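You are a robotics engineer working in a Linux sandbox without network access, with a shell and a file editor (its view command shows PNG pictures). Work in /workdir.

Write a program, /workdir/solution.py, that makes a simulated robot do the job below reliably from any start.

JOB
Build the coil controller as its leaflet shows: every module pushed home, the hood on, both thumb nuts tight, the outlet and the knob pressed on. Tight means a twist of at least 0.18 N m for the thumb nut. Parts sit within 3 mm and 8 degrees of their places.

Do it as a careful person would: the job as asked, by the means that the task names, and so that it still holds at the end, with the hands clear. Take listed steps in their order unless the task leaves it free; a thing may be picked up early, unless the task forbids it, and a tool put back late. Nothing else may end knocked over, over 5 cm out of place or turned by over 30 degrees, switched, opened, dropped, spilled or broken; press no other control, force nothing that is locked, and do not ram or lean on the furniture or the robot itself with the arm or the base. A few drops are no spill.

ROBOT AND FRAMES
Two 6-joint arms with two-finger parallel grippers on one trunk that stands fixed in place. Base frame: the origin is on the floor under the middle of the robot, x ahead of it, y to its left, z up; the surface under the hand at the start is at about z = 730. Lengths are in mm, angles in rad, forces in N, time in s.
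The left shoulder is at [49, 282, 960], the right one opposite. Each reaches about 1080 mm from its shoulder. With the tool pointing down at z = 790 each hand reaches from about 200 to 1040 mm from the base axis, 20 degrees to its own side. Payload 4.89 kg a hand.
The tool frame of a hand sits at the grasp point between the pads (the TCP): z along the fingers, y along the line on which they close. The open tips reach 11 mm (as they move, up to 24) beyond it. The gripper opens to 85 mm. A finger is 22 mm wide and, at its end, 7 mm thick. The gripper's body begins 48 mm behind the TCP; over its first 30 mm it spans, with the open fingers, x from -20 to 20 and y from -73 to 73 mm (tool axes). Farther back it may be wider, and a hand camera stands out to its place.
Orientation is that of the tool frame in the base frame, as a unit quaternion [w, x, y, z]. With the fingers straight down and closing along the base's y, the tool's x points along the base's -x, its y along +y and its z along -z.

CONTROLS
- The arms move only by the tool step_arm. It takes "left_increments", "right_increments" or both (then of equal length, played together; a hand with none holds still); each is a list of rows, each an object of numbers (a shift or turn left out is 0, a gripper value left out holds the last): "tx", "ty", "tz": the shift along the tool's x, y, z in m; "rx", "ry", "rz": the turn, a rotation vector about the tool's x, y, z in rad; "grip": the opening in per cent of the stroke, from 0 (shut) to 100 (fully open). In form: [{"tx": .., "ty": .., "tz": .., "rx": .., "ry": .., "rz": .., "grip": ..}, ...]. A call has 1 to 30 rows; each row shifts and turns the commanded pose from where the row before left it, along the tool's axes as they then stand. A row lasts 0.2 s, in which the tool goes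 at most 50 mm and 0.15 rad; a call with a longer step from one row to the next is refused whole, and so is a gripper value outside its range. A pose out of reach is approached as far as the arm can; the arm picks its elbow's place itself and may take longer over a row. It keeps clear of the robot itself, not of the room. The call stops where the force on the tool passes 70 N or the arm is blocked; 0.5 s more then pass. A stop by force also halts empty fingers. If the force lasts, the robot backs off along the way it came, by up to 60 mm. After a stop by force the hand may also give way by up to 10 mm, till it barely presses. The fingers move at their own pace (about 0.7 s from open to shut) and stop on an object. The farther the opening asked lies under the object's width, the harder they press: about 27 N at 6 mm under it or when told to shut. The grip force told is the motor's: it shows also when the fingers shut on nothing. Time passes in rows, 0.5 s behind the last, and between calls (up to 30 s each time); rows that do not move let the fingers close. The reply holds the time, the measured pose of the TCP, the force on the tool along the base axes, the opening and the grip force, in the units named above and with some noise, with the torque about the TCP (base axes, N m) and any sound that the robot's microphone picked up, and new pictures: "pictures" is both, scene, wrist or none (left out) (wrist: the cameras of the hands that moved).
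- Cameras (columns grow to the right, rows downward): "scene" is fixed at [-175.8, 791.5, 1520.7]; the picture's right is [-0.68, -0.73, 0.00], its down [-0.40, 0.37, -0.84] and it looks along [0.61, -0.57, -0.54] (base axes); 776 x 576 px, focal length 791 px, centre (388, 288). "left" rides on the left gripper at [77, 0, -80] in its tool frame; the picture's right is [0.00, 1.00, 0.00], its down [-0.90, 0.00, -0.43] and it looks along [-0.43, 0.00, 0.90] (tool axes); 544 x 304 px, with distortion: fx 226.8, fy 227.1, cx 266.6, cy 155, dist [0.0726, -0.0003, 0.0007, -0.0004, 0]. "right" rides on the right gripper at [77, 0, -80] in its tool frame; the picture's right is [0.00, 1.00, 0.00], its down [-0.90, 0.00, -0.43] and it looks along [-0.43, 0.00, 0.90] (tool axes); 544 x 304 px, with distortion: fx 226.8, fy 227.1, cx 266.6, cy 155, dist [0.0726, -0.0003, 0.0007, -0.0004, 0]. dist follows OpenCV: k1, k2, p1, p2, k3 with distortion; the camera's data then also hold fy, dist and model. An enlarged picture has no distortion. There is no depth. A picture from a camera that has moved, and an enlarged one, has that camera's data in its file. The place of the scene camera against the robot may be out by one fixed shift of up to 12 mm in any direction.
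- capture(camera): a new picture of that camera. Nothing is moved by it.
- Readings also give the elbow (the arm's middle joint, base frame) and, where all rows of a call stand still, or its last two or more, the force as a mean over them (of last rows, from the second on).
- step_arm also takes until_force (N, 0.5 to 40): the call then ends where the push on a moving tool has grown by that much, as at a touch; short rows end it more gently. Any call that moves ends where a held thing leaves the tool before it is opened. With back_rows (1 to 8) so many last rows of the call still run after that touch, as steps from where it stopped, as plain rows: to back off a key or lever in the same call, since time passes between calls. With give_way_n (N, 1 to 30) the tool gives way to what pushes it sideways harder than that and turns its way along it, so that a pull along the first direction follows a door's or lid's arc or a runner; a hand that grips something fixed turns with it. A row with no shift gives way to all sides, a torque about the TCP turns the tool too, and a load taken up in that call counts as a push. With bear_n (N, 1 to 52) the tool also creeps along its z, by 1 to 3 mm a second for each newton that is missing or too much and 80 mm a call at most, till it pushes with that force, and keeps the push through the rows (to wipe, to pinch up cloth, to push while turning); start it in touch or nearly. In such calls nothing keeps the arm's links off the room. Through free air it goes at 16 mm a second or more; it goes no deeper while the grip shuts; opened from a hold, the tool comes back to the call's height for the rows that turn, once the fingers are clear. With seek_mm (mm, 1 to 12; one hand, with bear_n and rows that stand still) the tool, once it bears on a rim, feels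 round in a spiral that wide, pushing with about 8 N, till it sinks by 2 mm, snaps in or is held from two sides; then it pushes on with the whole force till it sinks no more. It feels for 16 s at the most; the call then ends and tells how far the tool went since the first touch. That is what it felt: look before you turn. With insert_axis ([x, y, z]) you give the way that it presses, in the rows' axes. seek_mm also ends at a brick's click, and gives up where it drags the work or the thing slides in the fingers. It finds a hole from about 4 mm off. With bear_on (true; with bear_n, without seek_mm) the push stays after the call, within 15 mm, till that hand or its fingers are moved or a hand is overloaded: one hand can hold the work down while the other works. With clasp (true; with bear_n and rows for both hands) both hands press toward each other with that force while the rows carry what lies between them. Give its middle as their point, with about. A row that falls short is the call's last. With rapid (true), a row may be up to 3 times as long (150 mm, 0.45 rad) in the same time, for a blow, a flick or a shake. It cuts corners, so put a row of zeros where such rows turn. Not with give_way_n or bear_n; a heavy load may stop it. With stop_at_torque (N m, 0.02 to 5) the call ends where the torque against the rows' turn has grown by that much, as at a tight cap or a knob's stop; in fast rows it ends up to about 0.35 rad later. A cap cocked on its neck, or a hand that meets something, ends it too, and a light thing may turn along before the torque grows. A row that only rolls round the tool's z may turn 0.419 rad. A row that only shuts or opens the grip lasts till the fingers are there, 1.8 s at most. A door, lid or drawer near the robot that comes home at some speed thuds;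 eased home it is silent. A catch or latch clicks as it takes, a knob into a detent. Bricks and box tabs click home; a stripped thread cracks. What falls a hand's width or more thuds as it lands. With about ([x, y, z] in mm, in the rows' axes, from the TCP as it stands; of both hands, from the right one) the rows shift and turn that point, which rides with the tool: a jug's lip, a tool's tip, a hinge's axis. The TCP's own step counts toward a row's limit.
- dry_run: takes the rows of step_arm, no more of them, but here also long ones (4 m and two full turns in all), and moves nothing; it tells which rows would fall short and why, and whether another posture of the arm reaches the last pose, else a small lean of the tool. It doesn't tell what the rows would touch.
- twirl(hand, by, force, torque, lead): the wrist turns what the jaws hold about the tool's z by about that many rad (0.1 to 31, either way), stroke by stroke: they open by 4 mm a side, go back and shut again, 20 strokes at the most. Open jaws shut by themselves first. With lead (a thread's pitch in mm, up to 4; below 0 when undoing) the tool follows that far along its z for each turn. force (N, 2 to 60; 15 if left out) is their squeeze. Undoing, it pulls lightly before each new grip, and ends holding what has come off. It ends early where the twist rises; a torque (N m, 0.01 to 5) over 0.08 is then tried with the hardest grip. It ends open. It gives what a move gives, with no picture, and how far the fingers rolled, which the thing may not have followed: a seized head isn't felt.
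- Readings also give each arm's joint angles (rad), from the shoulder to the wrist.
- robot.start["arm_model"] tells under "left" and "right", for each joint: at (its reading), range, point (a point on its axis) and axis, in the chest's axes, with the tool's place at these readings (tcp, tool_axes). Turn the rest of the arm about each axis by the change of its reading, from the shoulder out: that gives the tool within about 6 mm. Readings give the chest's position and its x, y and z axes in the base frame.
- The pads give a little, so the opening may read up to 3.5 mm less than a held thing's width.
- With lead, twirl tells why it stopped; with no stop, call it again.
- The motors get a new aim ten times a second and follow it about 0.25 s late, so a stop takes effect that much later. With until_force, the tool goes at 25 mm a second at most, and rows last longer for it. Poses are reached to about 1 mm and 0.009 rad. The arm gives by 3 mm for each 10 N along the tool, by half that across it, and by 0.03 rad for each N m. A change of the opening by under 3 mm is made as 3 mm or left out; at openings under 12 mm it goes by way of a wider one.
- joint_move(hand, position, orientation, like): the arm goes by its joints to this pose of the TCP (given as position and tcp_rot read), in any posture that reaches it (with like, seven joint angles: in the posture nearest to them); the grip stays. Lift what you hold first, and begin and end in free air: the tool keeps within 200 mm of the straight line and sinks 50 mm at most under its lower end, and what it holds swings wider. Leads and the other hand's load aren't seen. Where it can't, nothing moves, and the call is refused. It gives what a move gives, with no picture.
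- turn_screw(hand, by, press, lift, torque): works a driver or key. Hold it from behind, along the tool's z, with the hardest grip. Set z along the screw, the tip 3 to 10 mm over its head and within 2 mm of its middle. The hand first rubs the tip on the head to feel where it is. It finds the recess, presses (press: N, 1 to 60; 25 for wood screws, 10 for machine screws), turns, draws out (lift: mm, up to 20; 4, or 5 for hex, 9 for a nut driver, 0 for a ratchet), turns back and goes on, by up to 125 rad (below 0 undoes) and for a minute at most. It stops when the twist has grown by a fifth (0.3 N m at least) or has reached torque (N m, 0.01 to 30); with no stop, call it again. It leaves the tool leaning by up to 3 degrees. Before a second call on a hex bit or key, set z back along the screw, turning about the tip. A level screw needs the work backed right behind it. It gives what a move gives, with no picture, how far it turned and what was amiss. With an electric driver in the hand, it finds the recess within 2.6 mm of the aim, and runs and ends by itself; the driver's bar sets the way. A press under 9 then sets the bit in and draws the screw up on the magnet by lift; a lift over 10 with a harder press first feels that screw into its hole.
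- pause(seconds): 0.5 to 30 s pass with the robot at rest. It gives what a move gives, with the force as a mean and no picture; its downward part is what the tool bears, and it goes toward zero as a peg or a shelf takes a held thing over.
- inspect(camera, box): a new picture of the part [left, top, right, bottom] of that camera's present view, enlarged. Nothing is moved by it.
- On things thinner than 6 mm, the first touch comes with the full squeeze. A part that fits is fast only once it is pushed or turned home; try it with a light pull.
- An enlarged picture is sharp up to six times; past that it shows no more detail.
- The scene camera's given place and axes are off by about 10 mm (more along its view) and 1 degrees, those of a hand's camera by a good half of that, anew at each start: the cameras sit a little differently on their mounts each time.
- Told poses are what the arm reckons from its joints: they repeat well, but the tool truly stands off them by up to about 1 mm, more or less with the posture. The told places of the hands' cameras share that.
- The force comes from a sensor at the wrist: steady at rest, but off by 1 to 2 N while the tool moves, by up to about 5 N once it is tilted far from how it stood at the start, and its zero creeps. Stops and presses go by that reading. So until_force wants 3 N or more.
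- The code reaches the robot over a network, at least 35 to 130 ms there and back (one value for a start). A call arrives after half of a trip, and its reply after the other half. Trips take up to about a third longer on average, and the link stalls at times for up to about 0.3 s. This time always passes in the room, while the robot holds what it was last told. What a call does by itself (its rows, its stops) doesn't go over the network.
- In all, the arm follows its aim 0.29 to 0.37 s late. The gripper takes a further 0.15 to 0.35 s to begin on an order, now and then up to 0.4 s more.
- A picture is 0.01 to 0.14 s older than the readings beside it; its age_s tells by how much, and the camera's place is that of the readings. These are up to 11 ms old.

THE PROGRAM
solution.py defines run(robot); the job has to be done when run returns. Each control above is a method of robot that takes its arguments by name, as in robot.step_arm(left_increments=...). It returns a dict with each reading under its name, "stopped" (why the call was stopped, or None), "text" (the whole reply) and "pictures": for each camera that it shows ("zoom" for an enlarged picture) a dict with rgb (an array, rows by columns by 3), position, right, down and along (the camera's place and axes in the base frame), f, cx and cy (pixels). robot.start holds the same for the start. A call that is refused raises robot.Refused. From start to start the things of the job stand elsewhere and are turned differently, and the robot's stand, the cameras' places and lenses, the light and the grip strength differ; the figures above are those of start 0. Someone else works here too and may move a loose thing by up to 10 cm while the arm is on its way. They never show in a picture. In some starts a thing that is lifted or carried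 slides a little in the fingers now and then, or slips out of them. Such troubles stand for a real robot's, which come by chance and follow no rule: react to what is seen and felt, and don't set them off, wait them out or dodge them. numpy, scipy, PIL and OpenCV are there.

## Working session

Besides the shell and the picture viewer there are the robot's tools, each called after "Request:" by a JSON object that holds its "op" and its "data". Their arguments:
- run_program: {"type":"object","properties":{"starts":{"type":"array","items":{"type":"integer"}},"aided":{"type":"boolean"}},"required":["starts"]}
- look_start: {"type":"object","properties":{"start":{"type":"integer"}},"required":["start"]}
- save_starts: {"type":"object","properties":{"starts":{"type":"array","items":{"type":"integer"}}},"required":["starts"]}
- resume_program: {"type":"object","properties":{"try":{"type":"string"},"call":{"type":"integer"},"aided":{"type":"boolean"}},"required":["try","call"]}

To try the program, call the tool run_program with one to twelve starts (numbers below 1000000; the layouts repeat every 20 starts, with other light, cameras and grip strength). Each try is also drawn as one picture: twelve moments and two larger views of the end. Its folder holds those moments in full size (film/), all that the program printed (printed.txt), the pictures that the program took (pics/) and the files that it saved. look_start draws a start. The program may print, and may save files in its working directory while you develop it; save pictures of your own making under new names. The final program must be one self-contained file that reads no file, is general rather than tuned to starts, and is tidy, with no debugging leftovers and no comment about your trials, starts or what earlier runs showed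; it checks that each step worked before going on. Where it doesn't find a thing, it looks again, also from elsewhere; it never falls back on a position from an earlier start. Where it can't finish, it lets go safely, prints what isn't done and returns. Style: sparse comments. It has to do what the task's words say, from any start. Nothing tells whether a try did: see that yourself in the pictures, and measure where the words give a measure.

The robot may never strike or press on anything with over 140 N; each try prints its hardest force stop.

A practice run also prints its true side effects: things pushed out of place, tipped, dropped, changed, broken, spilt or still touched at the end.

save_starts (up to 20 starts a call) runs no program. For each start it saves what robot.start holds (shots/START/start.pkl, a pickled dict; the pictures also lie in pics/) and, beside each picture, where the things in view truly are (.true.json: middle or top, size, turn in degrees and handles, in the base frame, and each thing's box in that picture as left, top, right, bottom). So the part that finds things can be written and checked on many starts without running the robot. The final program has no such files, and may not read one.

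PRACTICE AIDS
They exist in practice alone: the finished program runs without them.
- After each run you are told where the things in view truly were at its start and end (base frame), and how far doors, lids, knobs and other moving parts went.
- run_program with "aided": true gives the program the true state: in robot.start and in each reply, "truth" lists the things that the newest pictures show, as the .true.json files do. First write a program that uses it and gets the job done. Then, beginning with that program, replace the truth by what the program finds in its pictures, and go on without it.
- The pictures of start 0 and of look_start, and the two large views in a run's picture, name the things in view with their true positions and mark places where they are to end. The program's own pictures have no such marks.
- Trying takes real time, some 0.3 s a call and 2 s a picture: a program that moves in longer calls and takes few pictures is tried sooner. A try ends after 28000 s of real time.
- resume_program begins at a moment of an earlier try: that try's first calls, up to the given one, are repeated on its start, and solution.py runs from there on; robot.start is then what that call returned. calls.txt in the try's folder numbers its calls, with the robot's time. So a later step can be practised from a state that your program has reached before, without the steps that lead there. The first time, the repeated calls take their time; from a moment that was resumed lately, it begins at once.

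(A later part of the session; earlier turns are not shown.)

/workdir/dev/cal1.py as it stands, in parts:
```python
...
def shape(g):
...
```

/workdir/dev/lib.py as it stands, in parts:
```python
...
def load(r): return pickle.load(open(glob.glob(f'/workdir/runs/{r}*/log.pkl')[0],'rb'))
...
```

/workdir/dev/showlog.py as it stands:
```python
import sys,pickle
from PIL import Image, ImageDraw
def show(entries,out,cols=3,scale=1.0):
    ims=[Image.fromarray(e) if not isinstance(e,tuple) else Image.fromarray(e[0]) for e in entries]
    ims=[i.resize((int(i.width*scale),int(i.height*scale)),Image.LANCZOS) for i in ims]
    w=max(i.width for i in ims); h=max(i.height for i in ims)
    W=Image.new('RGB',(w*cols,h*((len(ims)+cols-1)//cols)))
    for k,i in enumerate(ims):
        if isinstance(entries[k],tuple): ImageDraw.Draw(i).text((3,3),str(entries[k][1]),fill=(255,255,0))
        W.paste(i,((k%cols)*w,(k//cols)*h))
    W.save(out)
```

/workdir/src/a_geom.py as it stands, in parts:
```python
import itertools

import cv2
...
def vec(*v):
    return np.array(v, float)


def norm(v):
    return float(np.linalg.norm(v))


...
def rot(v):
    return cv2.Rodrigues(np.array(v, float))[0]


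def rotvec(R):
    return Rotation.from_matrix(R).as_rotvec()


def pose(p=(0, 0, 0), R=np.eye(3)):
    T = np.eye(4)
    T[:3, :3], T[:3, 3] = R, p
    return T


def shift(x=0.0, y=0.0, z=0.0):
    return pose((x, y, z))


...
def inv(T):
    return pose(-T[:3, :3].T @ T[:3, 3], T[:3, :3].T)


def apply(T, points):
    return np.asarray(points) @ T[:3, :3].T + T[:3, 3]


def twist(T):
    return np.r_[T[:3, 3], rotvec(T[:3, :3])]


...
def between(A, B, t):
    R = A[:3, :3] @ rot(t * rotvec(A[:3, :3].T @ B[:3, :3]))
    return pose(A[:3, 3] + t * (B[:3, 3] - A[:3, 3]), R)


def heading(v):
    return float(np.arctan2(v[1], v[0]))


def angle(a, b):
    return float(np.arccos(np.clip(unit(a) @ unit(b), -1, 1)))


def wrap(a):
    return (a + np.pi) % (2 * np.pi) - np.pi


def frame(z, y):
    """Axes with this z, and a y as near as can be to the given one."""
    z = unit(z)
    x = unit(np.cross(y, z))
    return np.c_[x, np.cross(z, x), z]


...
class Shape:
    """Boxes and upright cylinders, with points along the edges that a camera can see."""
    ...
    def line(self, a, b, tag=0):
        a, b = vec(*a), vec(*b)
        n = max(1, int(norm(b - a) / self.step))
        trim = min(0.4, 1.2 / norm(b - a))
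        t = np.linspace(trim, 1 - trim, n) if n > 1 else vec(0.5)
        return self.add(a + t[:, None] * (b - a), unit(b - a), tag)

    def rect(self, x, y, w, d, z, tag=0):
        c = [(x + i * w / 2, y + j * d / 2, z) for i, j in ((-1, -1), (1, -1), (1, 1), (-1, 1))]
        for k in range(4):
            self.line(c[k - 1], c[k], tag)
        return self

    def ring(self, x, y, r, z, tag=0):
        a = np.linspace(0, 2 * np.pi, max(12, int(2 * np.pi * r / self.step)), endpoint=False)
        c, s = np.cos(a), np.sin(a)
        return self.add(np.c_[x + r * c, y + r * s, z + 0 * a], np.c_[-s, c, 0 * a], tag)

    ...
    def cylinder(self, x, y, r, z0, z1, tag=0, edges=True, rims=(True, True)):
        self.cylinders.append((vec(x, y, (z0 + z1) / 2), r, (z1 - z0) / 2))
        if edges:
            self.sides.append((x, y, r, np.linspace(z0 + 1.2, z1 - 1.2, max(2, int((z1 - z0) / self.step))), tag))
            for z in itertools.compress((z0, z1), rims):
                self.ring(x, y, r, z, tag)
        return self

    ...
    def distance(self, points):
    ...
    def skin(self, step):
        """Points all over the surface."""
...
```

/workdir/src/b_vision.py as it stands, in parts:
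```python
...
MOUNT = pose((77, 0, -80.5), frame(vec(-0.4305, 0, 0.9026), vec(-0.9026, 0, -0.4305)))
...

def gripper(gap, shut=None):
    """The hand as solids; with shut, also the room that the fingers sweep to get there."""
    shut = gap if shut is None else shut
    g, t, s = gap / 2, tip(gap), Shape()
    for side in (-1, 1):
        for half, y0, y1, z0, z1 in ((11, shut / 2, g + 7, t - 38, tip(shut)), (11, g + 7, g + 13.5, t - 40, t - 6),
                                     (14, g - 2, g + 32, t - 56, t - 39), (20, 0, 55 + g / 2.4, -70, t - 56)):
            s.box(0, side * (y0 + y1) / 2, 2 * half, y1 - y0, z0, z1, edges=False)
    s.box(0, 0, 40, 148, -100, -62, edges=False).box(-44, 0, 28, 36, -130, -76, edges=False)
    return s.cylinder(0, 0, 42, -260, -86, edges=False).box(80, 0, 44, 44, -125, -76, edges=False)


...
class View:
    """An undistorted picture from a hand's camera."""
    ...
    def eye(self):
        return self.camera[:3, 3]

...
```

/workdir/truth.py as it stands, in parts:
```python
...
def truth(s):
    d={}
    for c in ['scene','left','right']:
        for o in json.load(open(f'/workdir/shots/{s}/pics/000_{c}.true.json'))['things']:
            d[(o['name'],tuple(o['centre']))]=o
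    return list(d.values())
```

View /tmp/a.png

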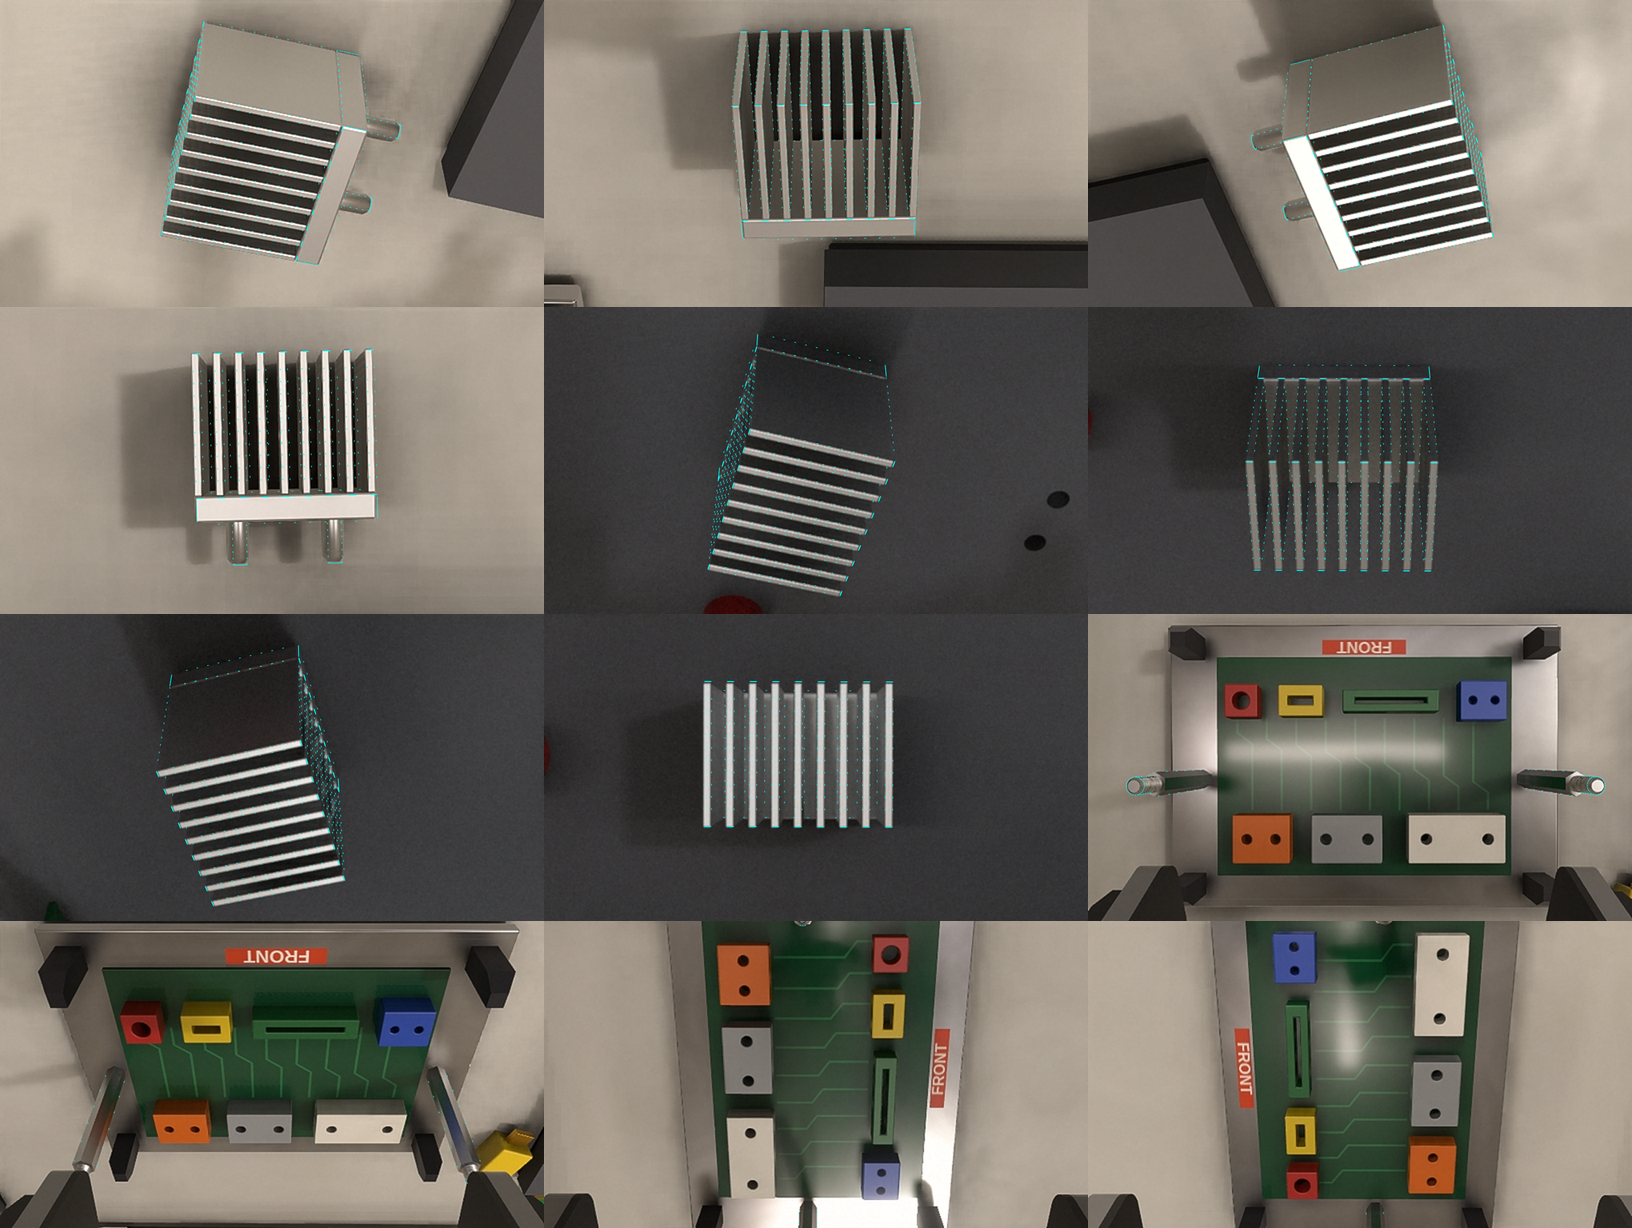

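```bash
cd /workdir; cat > src/c_things.py <<'E'
# ---------------------------------------------------------------- the things of the job

TABLE = 730.0
SOCKET_TOP = 22.0
HOOD_SEAT = 8.0
HOOD_TOP = 60.0
STUDS = ((-77, 6), (77, 6))
OUTLET_HOLE, KNOB_SHAFT = (-50, -38), (46, -40)
LEAN = 0.96


class Kind:
    """A loose part: its body stands on z = 0 and what goes into the socket lies below."""

    def __init__(self, name, shape, size, below, seat=None, hue=None, is_round=False):
        self.name, self.shape, self.size, self.below = name, shape, vec(*size), below
        self.seat, self.hue, self.is_round = seat, hue, is_round
        self.height = self.size[2]
        self.middle = vec(0, 0, self.height / 2)


def pins(shape, pitch, r):
    for x in (-pitch / 2, pitch / 2):
        shape.cylinder(x, 0, r, -9, 0, tag=1, rims=(True, False))
    return shape


def heat_sink():
    s = Shape(2.5).box(0, 0, 33.9, 26, 0, 5)
    for x in np.linspace(-16.27, 16.27, 9):
        s.box(x, 0, 1.35, 26, 5, 32, edges=False)
        for side in (-1, 1):
            s.line((x + side * 0.67, -13, 32), (x + side * 0.67, 13, 32))
            for y in (-13, 13):
                s.line((x + side * 0.67, y, 5), (x + side * 0.67, y, 32))
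    return pins(s, 19, 2.0)


def control_card():
    s = Shape(1.5).box(0, 0, 46, 2, 0, 33).box(0, 0, 32, 2, -9, 0, tag=1).box(0, 0, 26, 12, 14, 31)
    for x in (-14, 0, 14):
        s.box(x, 0, 8, 5, 4, 10)
    return s


def chassis():
    s = Shape(2.5).box(0, 0, 186, 136, 0, 8, edges=False).rect(0, 0, 140, 104, 10.4)
    top = SOCKET_TOP - 0.4
    for x, y, w, d in ((56, -30, 14.7, 14.7), (29, -30, 19.8, 13.8), (-12, -30, 43.7, 9.4), (-54, -30, 20.6, 17.6),
                       (47, 33, 25.8, 21.8), (8, 33, 31.8, 21.8), (-42, 33, 43.8, 21.8)):
        s.box(x, y, w, d, 8, top, edges=False).rect(x, y, w, d, top)
    s.ring(56, -30, 4, top).rect(29, -30, 11.8, 4.3, top).rect(-12, -30, 33.1, 3, top)
    for x, y, pitch, r in ((-54, -30, 10, 1.9), (47, 33, 13, 2.3), (8, 33, 19, 2.5), (-42, 33, 28, 2.5)):
        s.ring(x - pitch / 2, y, r, top).ring(x + pitch / 2, y, r, top)
    for x, y in STUDS:
        s.cylinder(x, y, 4.8, 8, 66, edges=False).cylinder(x, y, 3, 66, 81, edges=False)
    for x, y in itertools.product((-81, 81), (-56, 56)):
        s.box(x, y, 12, 12, 8, 36, edges=False)
    return s


def hood():
    s = Shape(3).box(0, 0, 180, 130, 0, HOOD_TOP).box(0, 4, 51, 35, HOOD_TOP, 79.3)
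    for x, y in STUDS:
        s.ring(x, y, 4.1, HOOD_TOP, tag=1)
    return s.ring(*OUTLET_HOLE, 9.15, HOOD_TOP, tag=1).cylinder(*KNOB_SHAFT, 2.8, HOOD_TOP, 73, tag=1)


CHASSIS = chassis()
BLOCK = Shape(5).box(0, 0, 190, 180, 0, 16)
MAT = Shape(6).box(0, 0, 210, 240, 0, 9)
LEAFLET = Shape(8).box(0, 162, 420, 324, -40, 0, edges=False).rect(0, 162, 420, 324, 0)

MODULES = (
    Kind('relay', pins(Shape(1.5).box(0, 0, 25.7, 23.7, 0, 29.9), 13, 2.0), (26, 24, 30), 9, (47, 33), 'orange'),
    Kind('heat sink', heat_sink(), (34, 26, 32), 9, (8, 33)),
    Kind('power module', pins(Shape().box(0, 0, 47.7, 27.7, 0, 30.9), 28, 2.1), (48, 28, 31), 9, (-42, 33)),
    Kind('fuse', Shape(1.2).cylinder(0, 0, 7.5, 0, 21.9).cylinder(0, 0, 3.5, -9, 0, tag=1, rims=(True, False)),
         (15, 15, 22), 9, (56, -30), 'red', True),
    Kind('probe module', Shape(1.5).box(0, 0, 19.7, 14.7, 0, 25.9).box(0, 0, 11, 3.6, -9, 0, tag=1),
         (20, 15, 26), 9, (29, -30), 'yellow'),
    Kind('control card', control_card(), (46, 12, 33), 9, (-12, -30), 'green'),
    Kind('capacitor', pins(Shape(1.2).cylinder(0, 0, 10, 0, 29.6).ring(0, 0, 8.6, 30), 10, 1.5),
         (20, 20, 30), 9, (-54, -30), 'blue', True))
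HOOD = Kind('hood', hood(), (180, 130, 80), 0, (0, 0), 'blue')
NUT = Kind('thumb nut', Shape(1.2).cylinder(0, 0, 12.75, 6, 18).ring(0, 0, 3.4, 18).cylinder(0, 0, 8, 0, 6),
           (26, 26, 18), 0, None, 'yellow', True)
OUTLET = Kind('outlet', Shape(1.2).cylinder(0, 0, 12.4, 0, 12.6).ring(0, 0, 9, 13).ring(0, 0, 1.9, 13)
              .cylinder(0, 0, 8.7, -9, 0, rims=(True, False)), (25, 25, 13), 9, OUTLET_HOLE, None, True)
KNOB = Kind('knob', Shape(1.2).cylinder(0, 0, 15, 0, 18.3, rims=(True, False)).cylinder(0, 0, 13, 18.3, 20, rims=(False, True)),
            (30, 30, 20), 0, KNOB_SHAFT, None, True)
E
cat > src/d_hand.py <<'E'
# ---------------------------------------------------------------- arms and hands

DOWN = np.diag((-1.0, 1.0, -1.0))
TRAVEL = TABLE + 112
OPEN = 85.0


class Failed(Exception):
    """A step did not work."""


def attitude(R):
    """The tool's lean from straight down, as a rotation vector, and its turn about the vertical."""
    axis = np.cross(-Z, R[:, 2])
    lean = axis * angle(-Z, R[:, 2]) / max(norm(axis), 1e-9)
    return lean, heading((rot(-lean) @ R @ DOWN)[:, 0])


def sweep(A, B, laps=0):
    """Poses from A to B, a row apart, that lean evenly and roll the short way round or by laps more."""
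    (lean, roll), (lean2, roll2) = attitude(A[:3, :3]), attitude(B[:3, :3])
    by, way = wrap(roll2 - roll) + 2 * np.pi * laps, B[:3, 3] - A[:3, 3]
    n = int(max(1, np.ceil(norm(way) / 40), np.ceil(np.hypot(by, norm(lean2 - lean)) / 0.12)))
    return [pose(A[:3, 3] + t * way, rot(lean + t * (lean2 - lean)) @ rot((roll + t * by) * Z) @ DOWN)
            for t in np.arange(1, n + 1) / n]


class Arm:
    """Tool poses from joint angles and back."""

    def __init__(self, model, chest, angles, tool):
        self.used = [k for k, (low, high) in enumerate(model['range']) if high > low]
        self.at, self.points, self.axes, self.range = (np.array(model[key])[self.used]
                                                       for key in ('at', 'point', 'axis', 'range'))
        self.chest, self.tool = chest, np.eye(4)
        self.rest = np.array(angles)[self.used]
        self.tool = inv(self.forward(self.rest)[0]) @ tool

    def forward(self, angles):
        T, points, axes = self.chest, [], []
        for q, point, axis in zip(angles - self.at, self.points, self.axes):
            points.append(apply(T, point))
            axes.append(T[:3, :3] @ axis)
            R = rot(q * axis)
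            T = T @ pose(point - R @ point, R)
        T = T @ self.tool
        return T, np.c_[np.cross(axes, T[:3, 3] - points) / 300, axes].T

    def solve(self, goal, angles):
        for _ in range(25):
            T, J = self.forward(angles)
            miss = np.r_[(goal[:3, 3] - T[:3, 3]) / 300, rotvec(goal[:3, :3] @ T[:3, :3].T)]
            if norm(miss) < 0.002:
                return angles
            step = np.linalg.solve(J.T @ J + 1e-4 * np.eye(6), J.T @ miss)
            angles = angles + step * min(1, 0.5 / norm(step))
        return None

    def allows(self, angles, margin):
        return (angles is not None and (angles > self.range[:, 0] + margin).all() and angles[2] > 4 * margin
                and (angles < self.range[:, 1] - margin).all() and np.sin(angles[4]) > 4 * margin)

    def reaches(self, goal):
        angles = self.rest.copy()
        for sign in (1, -1):
            angles[5] = self.rest[5] + sign * attitude(goal[:3, :3])[1]
            if self.forward(angles)[0][:3, 0] @ rot(attitude(goal[:3, :3])[1] * Z) @ -X > 0.99:
                break
        angles = self.solve(goal, angles)
        return angles is not None and self.allows(np.r_[angles[:5], wrap(angles[5])], 0.09)

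    def follows(self, way, angles):
        for T in way:
            angles = self.solve(T, angles)
            if not self.allows(angles, 0.02):
                return False
        return True


class Hand:
    def __init__(self, cell, name, side):
        start = cell.robot.start
        self.cell, self.name, self.side = cell, name, side
        self.mount, self.bias, self.load, self.other = MOUNT, np.zeros(3), None, None
        self.lens = start['pictures'][name]
        self.read(start)
        chest = pose(start['chest position'], np.array(start['chest axes']).T)
        self.arm = Arm(start['arm_model'][name], chest, self.angles, self.T)
        self.home = pose((380, side * 400, TABLE + 260), DOWN)

    def read(self, reply):
        def reading(key):
            return np.array(reply[f'{self.name}_{key}'], float)
        if f'{self.name}_position' in reply:
            self.T = pose(reading('position') + self.bias, Rotation.from_quat(np.roll(reading('tcp_rot'), -1)).as_matrix())
            self.angles, self.force, self.gap = reading('joint angles'), reading('force'), float(reading('finger_gap'))

    def play(self, way, step=45.0, grip=None, still=0, **options):
        """Runs the tool through these poses, and tells whether nothing stopped it."""
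        rows, A = [], self.T
        for B in way:
            d = twist(inv(A) @ B)
            n = int(max(1, np.ceil(norm(d[:3]) / step), np.ceil(norm(d[3:]) / 0.145)))
            for k in range(n):
                d = twist(inv(between(A, B, k / n)) @ between(A, B, (k + 1) / n)) / (1000, 1000, 1000, 1, 1, 1)
                rows.append(dict(zip(('tx', 'ty', 'tz', 'rx', 'ry', 'rz'), map(float, d))))
            A = B
        rows += [{'tx': 0.0} for _ in range(still)]
        if grip is not None:
            rows[0]['grip'] = float(np.clip(grip / OPEN * 100, 0, 100))
        for k in range(0, len(rows), 30):
            if self.cell.call('step_arm', **{f'{self.name}_increments': rows[k:k + 30]}, **options)['stopped']:
                return False
        return True

    def miss(self, goal):
        d = twist(inv(self.T) @ goal)
        return max(norm(d[:3]), 70 * norm(d[3:]))

    def settle(self, goal, within=0.5):
        for _ in range(3):
            if self.miss(goal) > within:
                self.play([goal], step=10, still=2)

    def feel(self, goal, force=6.0, step=5.0):
        """Goes slowly toward the goal, and tells whether it got there without a touch."""
        return self.play([goal], step=step, until_force=force)

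    def grip(self, gap):
        self.play([], grip=gap, still=3)

    def clearance(self, T, cloud):
        """The least distance between the room and this hand with its load."""
        room = self.cell.clearance(gripper(round(self.gap)), T, cloud)
        return min(room, self.cell.clearance(self.load[0].shape, T @ self.load[1], cloud)) if self.load else room

    def raised(self, T, more=0.0):
        points = gripper(round(self.gap)).corners
        if self.load:
            points = np.r_[points, apply(self.load[1], self.load[0].shape.corners)]
        return shift(z=max(0.0, TRAVEL - apply(T, points)[:, 2].min()) + more) @ T

    def route(self, goal):
        cloud = self.cell.cloud()
        for back, more in ((0, 0), (0, 50), (90, 0), (90, 60), (200, 60)):
            A, B = self.raised(self.T), self.raised(goal)
            corners = [A, shift(-back, 0, more) @ A, shift(-back, 0, more) @ B, B]
            for laps in (0, 1, -1):
                way = [T for k in range(3) for T in sweep(corners[k], corners[k + 1], laps * (k == 1))
                       if k == 1 or back or more]
                if self.arm.follows(way + [goal], self.angles[self.arm.used]):
                    least = min(12.0, self.clearance(A, cloud) - 1, self.clearance(B, cloud) - 1)
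                    if all(self.clearance(T, cloud) > least for T in way):
                        return [A] + way
        raise Failed(f'the {self.name} hand finds no way')

    def travel(self, goal, grip=None, beside=False):
        """Up, across and down to the goal; the other hand makes room unless they are to work side by side."""
        if self.miss(goal) > 12:
            way = self.route(goal)
            if not beside and self.other.is_near(way + [goal]):
                self.other.park()
            went = self.miss(way[0]) < 3 or self.play(way[:1], step=25)
            down = [between(way[-1], goal, t) for t in np.linspace(0, 1, 1 + int(norm((way[-1] - goal)[:3, 3]) / 20))]
            if not (went and self.play(way[1:] + down + [goal], grip=grip, still=2)) or self.miss(goal) > 12:
                raise Failed(f'the {self.name} hand was stopped on its way')
        elif grip is not None and abs(grip - self.gap) > 3:
            self.grip(grip)
        self.settle(goal, 2.5)

    def is_near(self, way):
        mine = apply(self.T, ((0, 0, 0), (0, 0, -240)))
        theirs = np.concatenate([apply(T, ((0, 0, 0), (0, 0, -240))) for T in way])
        return self.side * mine[:, 1].mean() < (self.side * theirs[:, 1]).max() + 290

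    def park(self):
        if self.miss(self.home) > 30:
            self.travel(self.home, beside=True)

    def shoot(self, target, width):
        """An enlarged picture around the target, so many millimetres wide."""
        q = apply(inv(self.T @ self.mount), target)
        size = vec(*self.lens['rgb'].shape[1::-1])
        u = q[:2] / max(q[2], 1.0)
        u = u * (1 + self.lens['dist'][0] * min(u @ u, 2)) * self.lens['f'] + (self.lens['cx'], self.lens['cy'])
        half = size / 2 * np.clip(width / max(q[2], 1.0) * self.lens['f'] / size[0], 1 / 6, 1)
        u = np.clip(u, half, size - half)
        box = [int(round(v)) for v in (*(u - half), *(u + half))]
        pic = self.cell.call('inspect', camera=self.name, box=box)['pictures']['zoom']
        tool = pose(self.T[:3, 3], frame(pic['along'], pic['down']) @ MOUNT[:3, :3].T)
        return View(pic['rgb'], pic['f'], vec(pic['cx'], pic['cy']), tool, self, self.gap)

    def stand(self, target, distance, slant, bearing):
        """The tool's pose from which the camera looks at the target, so far from straight down and from that side."""
        out = rot(bearing * Z) @ X
        along = -np.sin(slant) * out - np.cos(slant) * Z
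        return pose(target - distance * along, frame(along, np.sin(slant) * Z - np.cos(slant) * out)) @ inv(MOUNT)

    def look(self, target, width, distance, slant=0.0, bearing=None, beside=False):
        bearing = -self.side * np.pi / 2 if bearing is None else bearing
        cloud = self.cell.cloud()
        for more, by in itertools.product((0, 50, 110), (0, 0.5, -0.5, 1.1, -1.1, np.pi, 1.6, -1.6)):
            T = self.stand(target, distance + more, slant, bearing + by)
            if self.arm.reaches(T) and self.clearance(T, cloud) > 20:
                self.travel(T, None if self.load else OPEN, beside)
                return self.shoot(target, width)
        raise Failed(f'the {self.name} camera cannot get there')
E
cat > src/e_cell.py <<'E'
# ---------------------------------------------------------------- the work place

class Cell:
    """The robot and what is known of the things round it."""

    def __init__(self, robot):
        self.robot, self.text = robot, ''
        self.left, self.right = self.hands = Hand(self, 'left', 1), Hand(self, 'right', -1)
        self.left.other, self.right.other = self.right, self.left
        self.things, self.leaflet = {}, None

    def call(self, control, **arguments):
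        try:
            reply = getattr(self.robot, control)(**arguments)
        except self.robot.Refused as error:
            raise Failed(f'{control} was refused: {error}')
        self.text = reply['text']
        for hand in self.hands:
            hand.read(reply)
        return reply

    def cloud(self, without=None):
        return np.concatenate([np.zeros((0, 3))] + [apply(T, shape.surface) for name, (shape, T) in self.things.items()
                                                    if name != without])

    def clearance(self, shape, T, cloud):
        """The least distance of a shape from the table, the leaflet and these points."""
        corners = apply(T, shape.corners)
        least = corners[:, 2].min() - TABLE
        if self.leaflet is not None:
            least = min(least, LEAFLET.distance(apply(inv(self.leaflet), corners)).min())
        near = cloud[((cloud > corners.min(0) - 25) & (cloud < corners.max(0) + 25)).all(1)]
        return min(least, shape.distance(apply(inv(T), near)).min()) if len(near) else least
E
python3 - <<'E'
import re
p='/workdir/src/a_geom.py'; s=open(p).read()
s=s.replace("import itertools\n","import functools\nimport itertools\n")
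s+='''
    @functools.cached_property
    def surface(self):
        return self.skin(4.0)

    @functools.cached_property
    def corners(self):
        return self.skin(40.0)
'''
open(p,'w').write(s)
p='/workdir/src/b_vision.py'; s=open(p).read()
s=s.replace("def gripper(gap","@functools.lru_cache(None)\ndef gripper(gap")
open(p,'w').write(s)
E
cat > dev/shim.py <<'E'
import pickle as _pk, time as _time, traceback as _tb
np.set_printoptions(suppress=True,precision=2,linewidth=200)
_F=open('log.txt','w') if not globals().get('OFFLINE') else None
_CALLS=[]; _T0=_time.time(); _NOW=[0.]
def note(*a):
    a=[twist(x).round(3) if isinstance(x,np.ndarray) and x.shape==(4,4) else round(float(x),2) if isinstance(x,(float,np.floating)) else x for x in a]
    print(f'[{len(_CALLS)} t{_NOW[0]:.0f}]',*a,file=_F,flush=True)
class _Rec:
    def __init__(s,r): s._r=r; s.start=r.start; s.Refused=r.Refused
    def __getattr__(s,n):
        def f(**k):
            try: o=getattr(s._r,n)(**k)
            except s.Refused as e:
                _CALLS.append((n,k,str(e))); note('REFUSED',n,e); raise
            _CALLS.append((n,k,dict(o))); _NOW[0]=o.get('time_s',_NOW[0])
            x=[l for l in o['text'].split('\n') if not l.startswith(('left_','right_','chest','time_s','left joints','right joints')) and n!='inspect']
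            if x or o.get('stopped'): note('   ~',n,x)
            return o
        return f
_run=run
def run(robot):
    try: _run(_Rec(robot))
    except Exception:
        note(_tb.format_exc()); print(_tb.format_exc()[-600:])
    finally:
        note('real',_time.time()-_T0,'cpu',_time.process_time())
        if _F: _pk.dump((dict(robot.start),_CALLS,globals().get('KEEP')),open('log.pkl','wb'))
E
cat > build.py <<'E'
import sys,glob,re
src='\n\n'.join(open(f).read() for f in sorted(glob.glob('/workdir/src/*.py')))
if sys.argv[1:]==['clean']:
    src=''.join(l for l in src.splitlines(True) if not l.rstrip().endswith('#dbg'))
else:
    for f in sys.argv[1:]: src+='\n\n'+open(f).read()
    src+='\n\n'+open('/workdir/dev/shim.py').read()
open('/workdir/solution.py','w').write(src); compile(src,'s','exec'); print(len(src.splitlines()),'lines')
E
cat > dev/collect.py <<'E'
import sys; sys.path.insert(0,'/workdir')
KEEP=[]
def run(robot):
    from truth import truth
    import os
    s=int(os.getcwd().split('start')[-1])%20
    t=truth(s); c=Cell(robot); L,R=c.hands
    def keep(tag,v): KEEP.append((tag,v.hand.name,v.rgb,v.focal,v.centre,v.tool,v.hand.gap))
    ch=vec(*[o for o in t if 'chassis' in o['name']][0]['centre']); ch[2]=750
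    c.leaflet=pose((ch[0]+157,ch[1],730),rot(-np.pi/2*Z)@rot(LEAN*X))
    for h in c.hands:
        keep('over',h.look(vec(640,h.side*170,730),2000,500))
        for sl,b,d in ((0,-h.side*np.pi/2,250),(0.7,np.pi,250),(0.35,h.side*np.pi/2,290),(0.2,np.pi,250)):
            keep('cal',h.look(ch,260,d,sl,b))
        for x in (560,780):
            for y in ((60,220,380) if h is L else (-160,-320)):
                keep('tile',h.look(vec(x,ch[1]+y-(20 if h is L else 0),740),400,420))
        for k,o in enumerate(t):
            n=o['name']; p=vec(*o['centre'])
            if n in ('power module','heat sink','relay','capacitor','control card','probe module','plug-in fuse') and h is L or n in('thumb nut','coil outlet','heat knob','controller hood') and h is R:
                try:
                    hood='hood' in n; q=p+np.r_[np.random.default_rng(k).uniform(-6,6,2),0]
                    keep((n,tuple(p)),h.look(q,330 if hood else 140,300 if hood else 250))
                    keep((n,tuple(p)),h.look(q,300 if hood else 120,260 if hood else 200,0.5,np.radians(o['yaw']-90)))
                except Failed as e: note(n,e)
E
python3 build.py dev/collect.py
```

```text
826 lines
```

Request:
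{"op": "run_program", "data": {"starts": [0,1]}}

```text
start 0: the program ran to its end; ended at 195 s after 98 calls; force stops 0; side effects: none; picture: runs/008_start0/film.png
truly, at the start (base frame, mm): controller hood middle [656.0, -237.0, 779.0], turned -86.0 degrees; power module middle [558.0, 325.0, 757.0], turned -90.0 degrees; heat sink middle [618.0, 267.0, 757.0], turned -90.0 degrees; relay middle [678.0, 255.0, 756.0], turned -90.0 degrees; capacitor middle [509.0, 199.0, 740.0], turned 72.0 degrees; control card middle [648.0, 364.0, 752.0], turned -19.0 degrees; probe module middle [736.0, 121.0, 737.0], turned -79.0 degrees; plug-in fuse middle [582.0, 164.0, 737.0], turned -37.0 degrees; thumb nut middle [560.0, -111.0, 739.0], turned -68.0 degrees; thumb nut middle [530.0, -220.0, 743.0], turned 94.0 degrees; coil outlet middle [533.0, -268.0, 745.0], turned -86.0 degrees; heat knob middle [537.0, -316.0, 744.0], turned -86.0 degrees; module block middle [618.0, 275.0, 738.0], turned -90.0 degrees; controller chassis middle [608.0, 30.0, 770.0], turned -90.0 degrees; hood mat middle [616.0, -240.0, 734.0], turned -86.0 degrees; controller leaflet middle [867.0, 37.0, 863.0], turned -90.0 degrees
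truly, at the end (base frame, mm): controller hood middle [656.0, -237.0, 779.0], turned -86.0 degrees; power module middle [558.0, 325.0, 757.0], turned -90.0 degrees; heat sink middle [618.0, 267.0, 757.0], turned -90.0 degrees; relay middle [678.0, 255.0, 756.0], turned -90.0 degrees; capacitor middle [509.0, 199.0, 740.0], turned 72.0 degrees; control card middle [648.0, 364.0, 752.0], turned -19.0 degrees; probe module middle [736.0, 121.0, 737.0], turned -79.0 degrees; plug-in fuse middle [582.0, 164.0, 737.0], turned -37.0 degrees; thumb nut middle [560.0, -111.0, 739.0], turned -68.0 degrees; thumb nut middle [530.0, -220.0, 743.0], turned 94.0 degrees; coil outlet middle [533.0, -268.0, 745.0], turned -86.0 degrees; heat knob middle [537.0, -316.0, 744.0], turned -86.0 degrees; hood mat middle [616.0, -240.0, 734.0], turned -86.0 degrees; teal t-shirt middle [651.0, -532.0, 774.0], its own corners (two of the hem, then the upper outer ends) [[643.0, -438.0, 733.0], [670.0, -542.0, 732.0], [522.0, -451.0, 742.0], [710.0, -463.0, 731.0]], the middle of its top edge [619.0, -642.0, 734.0], 12% lying open; module block middle [618.0, 275.0, 738.0], turned -90.0 degrees; controller chassis middle [608.0, 30.0, 770.0], turned -90.0 degrees

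start 1: the program ran to its end; ended at 180 s after 98 calls; force stops 0; side effects: none; picture: runs/008_start1/film.png
truly, at the start (base frame, mm): controller hood middle [723.0, -311.0, 777.0], turned -153.0 degrees; power module middle [558.0, 325.0, 757.0], turned -90.0 degrees; heat sink middle [755.0, 323.0, 743.0], turned 117.0 degrees; relay middle [475.0, 145.0, 742.0], turned -87.0 degrees; capacitor middle [618.0, 335.0, 756.0], turned -90.0 degrees; control card middle [718.0, 176.0, 742.0], turned -20.0 degrees; probe module middle [558.0, 225.0, 754.0], turned -90.0 degrees; plug-in fuse middle [632.0, 164.0, 737.0], turned -39.0 degrees; thumb nut middle [536.0, -187.0, 743.0], turned 97.0 degrees; thumb nut middle [541.0, -233.0, 743.0], turned 97.0 degrees; coil outlet middle [547.0, -281.0, 745.0], turned -83.0 degrees; heat knob middle [553.0, -328.0, 744.0], turned -83.0 degrees; hood mat middle [629.0, -248.0, 734.0], turned -83.0 degrees; module block middle [618.0, 275.0, 738.0], turned -90.0 degrees; controller chassis middle [608.0, 30.0, 770.0], turned -90.0 degrees; teal t-shirt middle [651.0, -532.0, 774.0], its own corners (two of the hem, then the upper outer ends) [[643.0, -438.0, 733.0], [670.0, -542.0, 732.0], [522.0, -451.0, 742.0], [710.0, -463.0, 731.0]], the middle of its top edge [619.0, -642.0, 734.0], 12% lying open
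truly, at the end (base frame, mm): controller hood middle [723.0, -311.0, 777.0], turned -153.0 degrees; power module middle [558.0, 325.0, 757.0], turned -90.0 degrees; heat sink middle [755.0, 323.0, 743.0], turned 117.0 degrees; relay middle [475.0, 145.0, 742.0], turned -87.0 degrees; capacitor middle [618.0, 335.0, 756.0], turned -90.0 degrees; control card middle [718.0, 176.0, 742.0], turned -20.0 degrees; probe module middle [558.0, 225.0, 754.0], turned -90.0 degrees; plug-in fuse middle [632.0, 164.0, 737.0], turned -39.0 degrees; thumb nut middle [536.0, -187.0, 743.0], turned 97.0 degrees; thumb nut middle [541.0, -233.0, 743.0], turned 97.0 degrees; coil outlet middle [547.0, -281.0, 745.0], turned -83.0 degrees; heat knob middle [553.0, -328.0, 744.0], turned -83.0 degrees; hood mat middle [629.0, -248.0, 734.0], turned -83.0 degrees; teal t-shirt middle [651.0, -532.0, 774.0], its own corners (two of the hem, then the upper outer ends) [[643.0, -438.0, 733.0], [670.0, -542.0, 732.0], [522.0, -451.0, 742.0], [710.0, -463.0, 731.0]], the middle of its top edge [619.0, -642.0, 734.0], 12% lying open; module block middle [618.0, 275.0, 738.0], turned -90.0 degrees; controller chassis middle [608.0, 30.0, 770.0], turned -90.0 degrees
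```

```bash
cd /workdir; cat runs/008_start0/log.txt runs/008_start1/log.txt | cut -c1-250 | tail -20; ls -l --time-style=full-iso runs/008_start*/log.* runs/008_start*/solution.py; wc -l src/*.py; cat > /tmp/t.py <<'E'
import sys; sys.path.insert(0,'/workdir/dev')
from lib import *
K=load('008_start1')[2]
show([(k[2],k[0]) for k in K if k[0] in('over','cal','tile')],'/tmp/a.png',4,0.75)
E
python3 /tmp/t.py
```

```text
[98 t195] real 122.79 cpu 2.51
[98 t180] real 116.91 cpu 2.48
-rw-r--r-- 1 agent agent 24587495 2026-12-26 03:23:03.916154369 +0000 runs/008_start0/log.pkl
-rw-r--r-- 1 agent agent       31 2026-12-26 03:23:03.896154368 +0000 runs/008_start0/log.txt
-rw-r--r-- 1 agent agent    37358 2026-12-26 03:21:00.173668910 +0000 runs/008_start0/solution.py
-rw-r--r-- 1 agent agent 24583276 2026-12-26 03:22:58.036154121 +0000 runs/008_start1/log.pkl
-rw-r--r-- 1 agent agent       31 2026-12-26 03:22:58.016154120 +0000 runs/008_start1/log.txt
-rw-r--r-- 1 agent agent    37358 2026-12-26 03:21:00.143041898 +0000 runs/008_start1/solution.py
  202 src/a_geom.py
  229 src/b_vision.py
   91 src/c_things.py
  207 src/d_hand.py
   33 src/e_cell.py
  762 total
```

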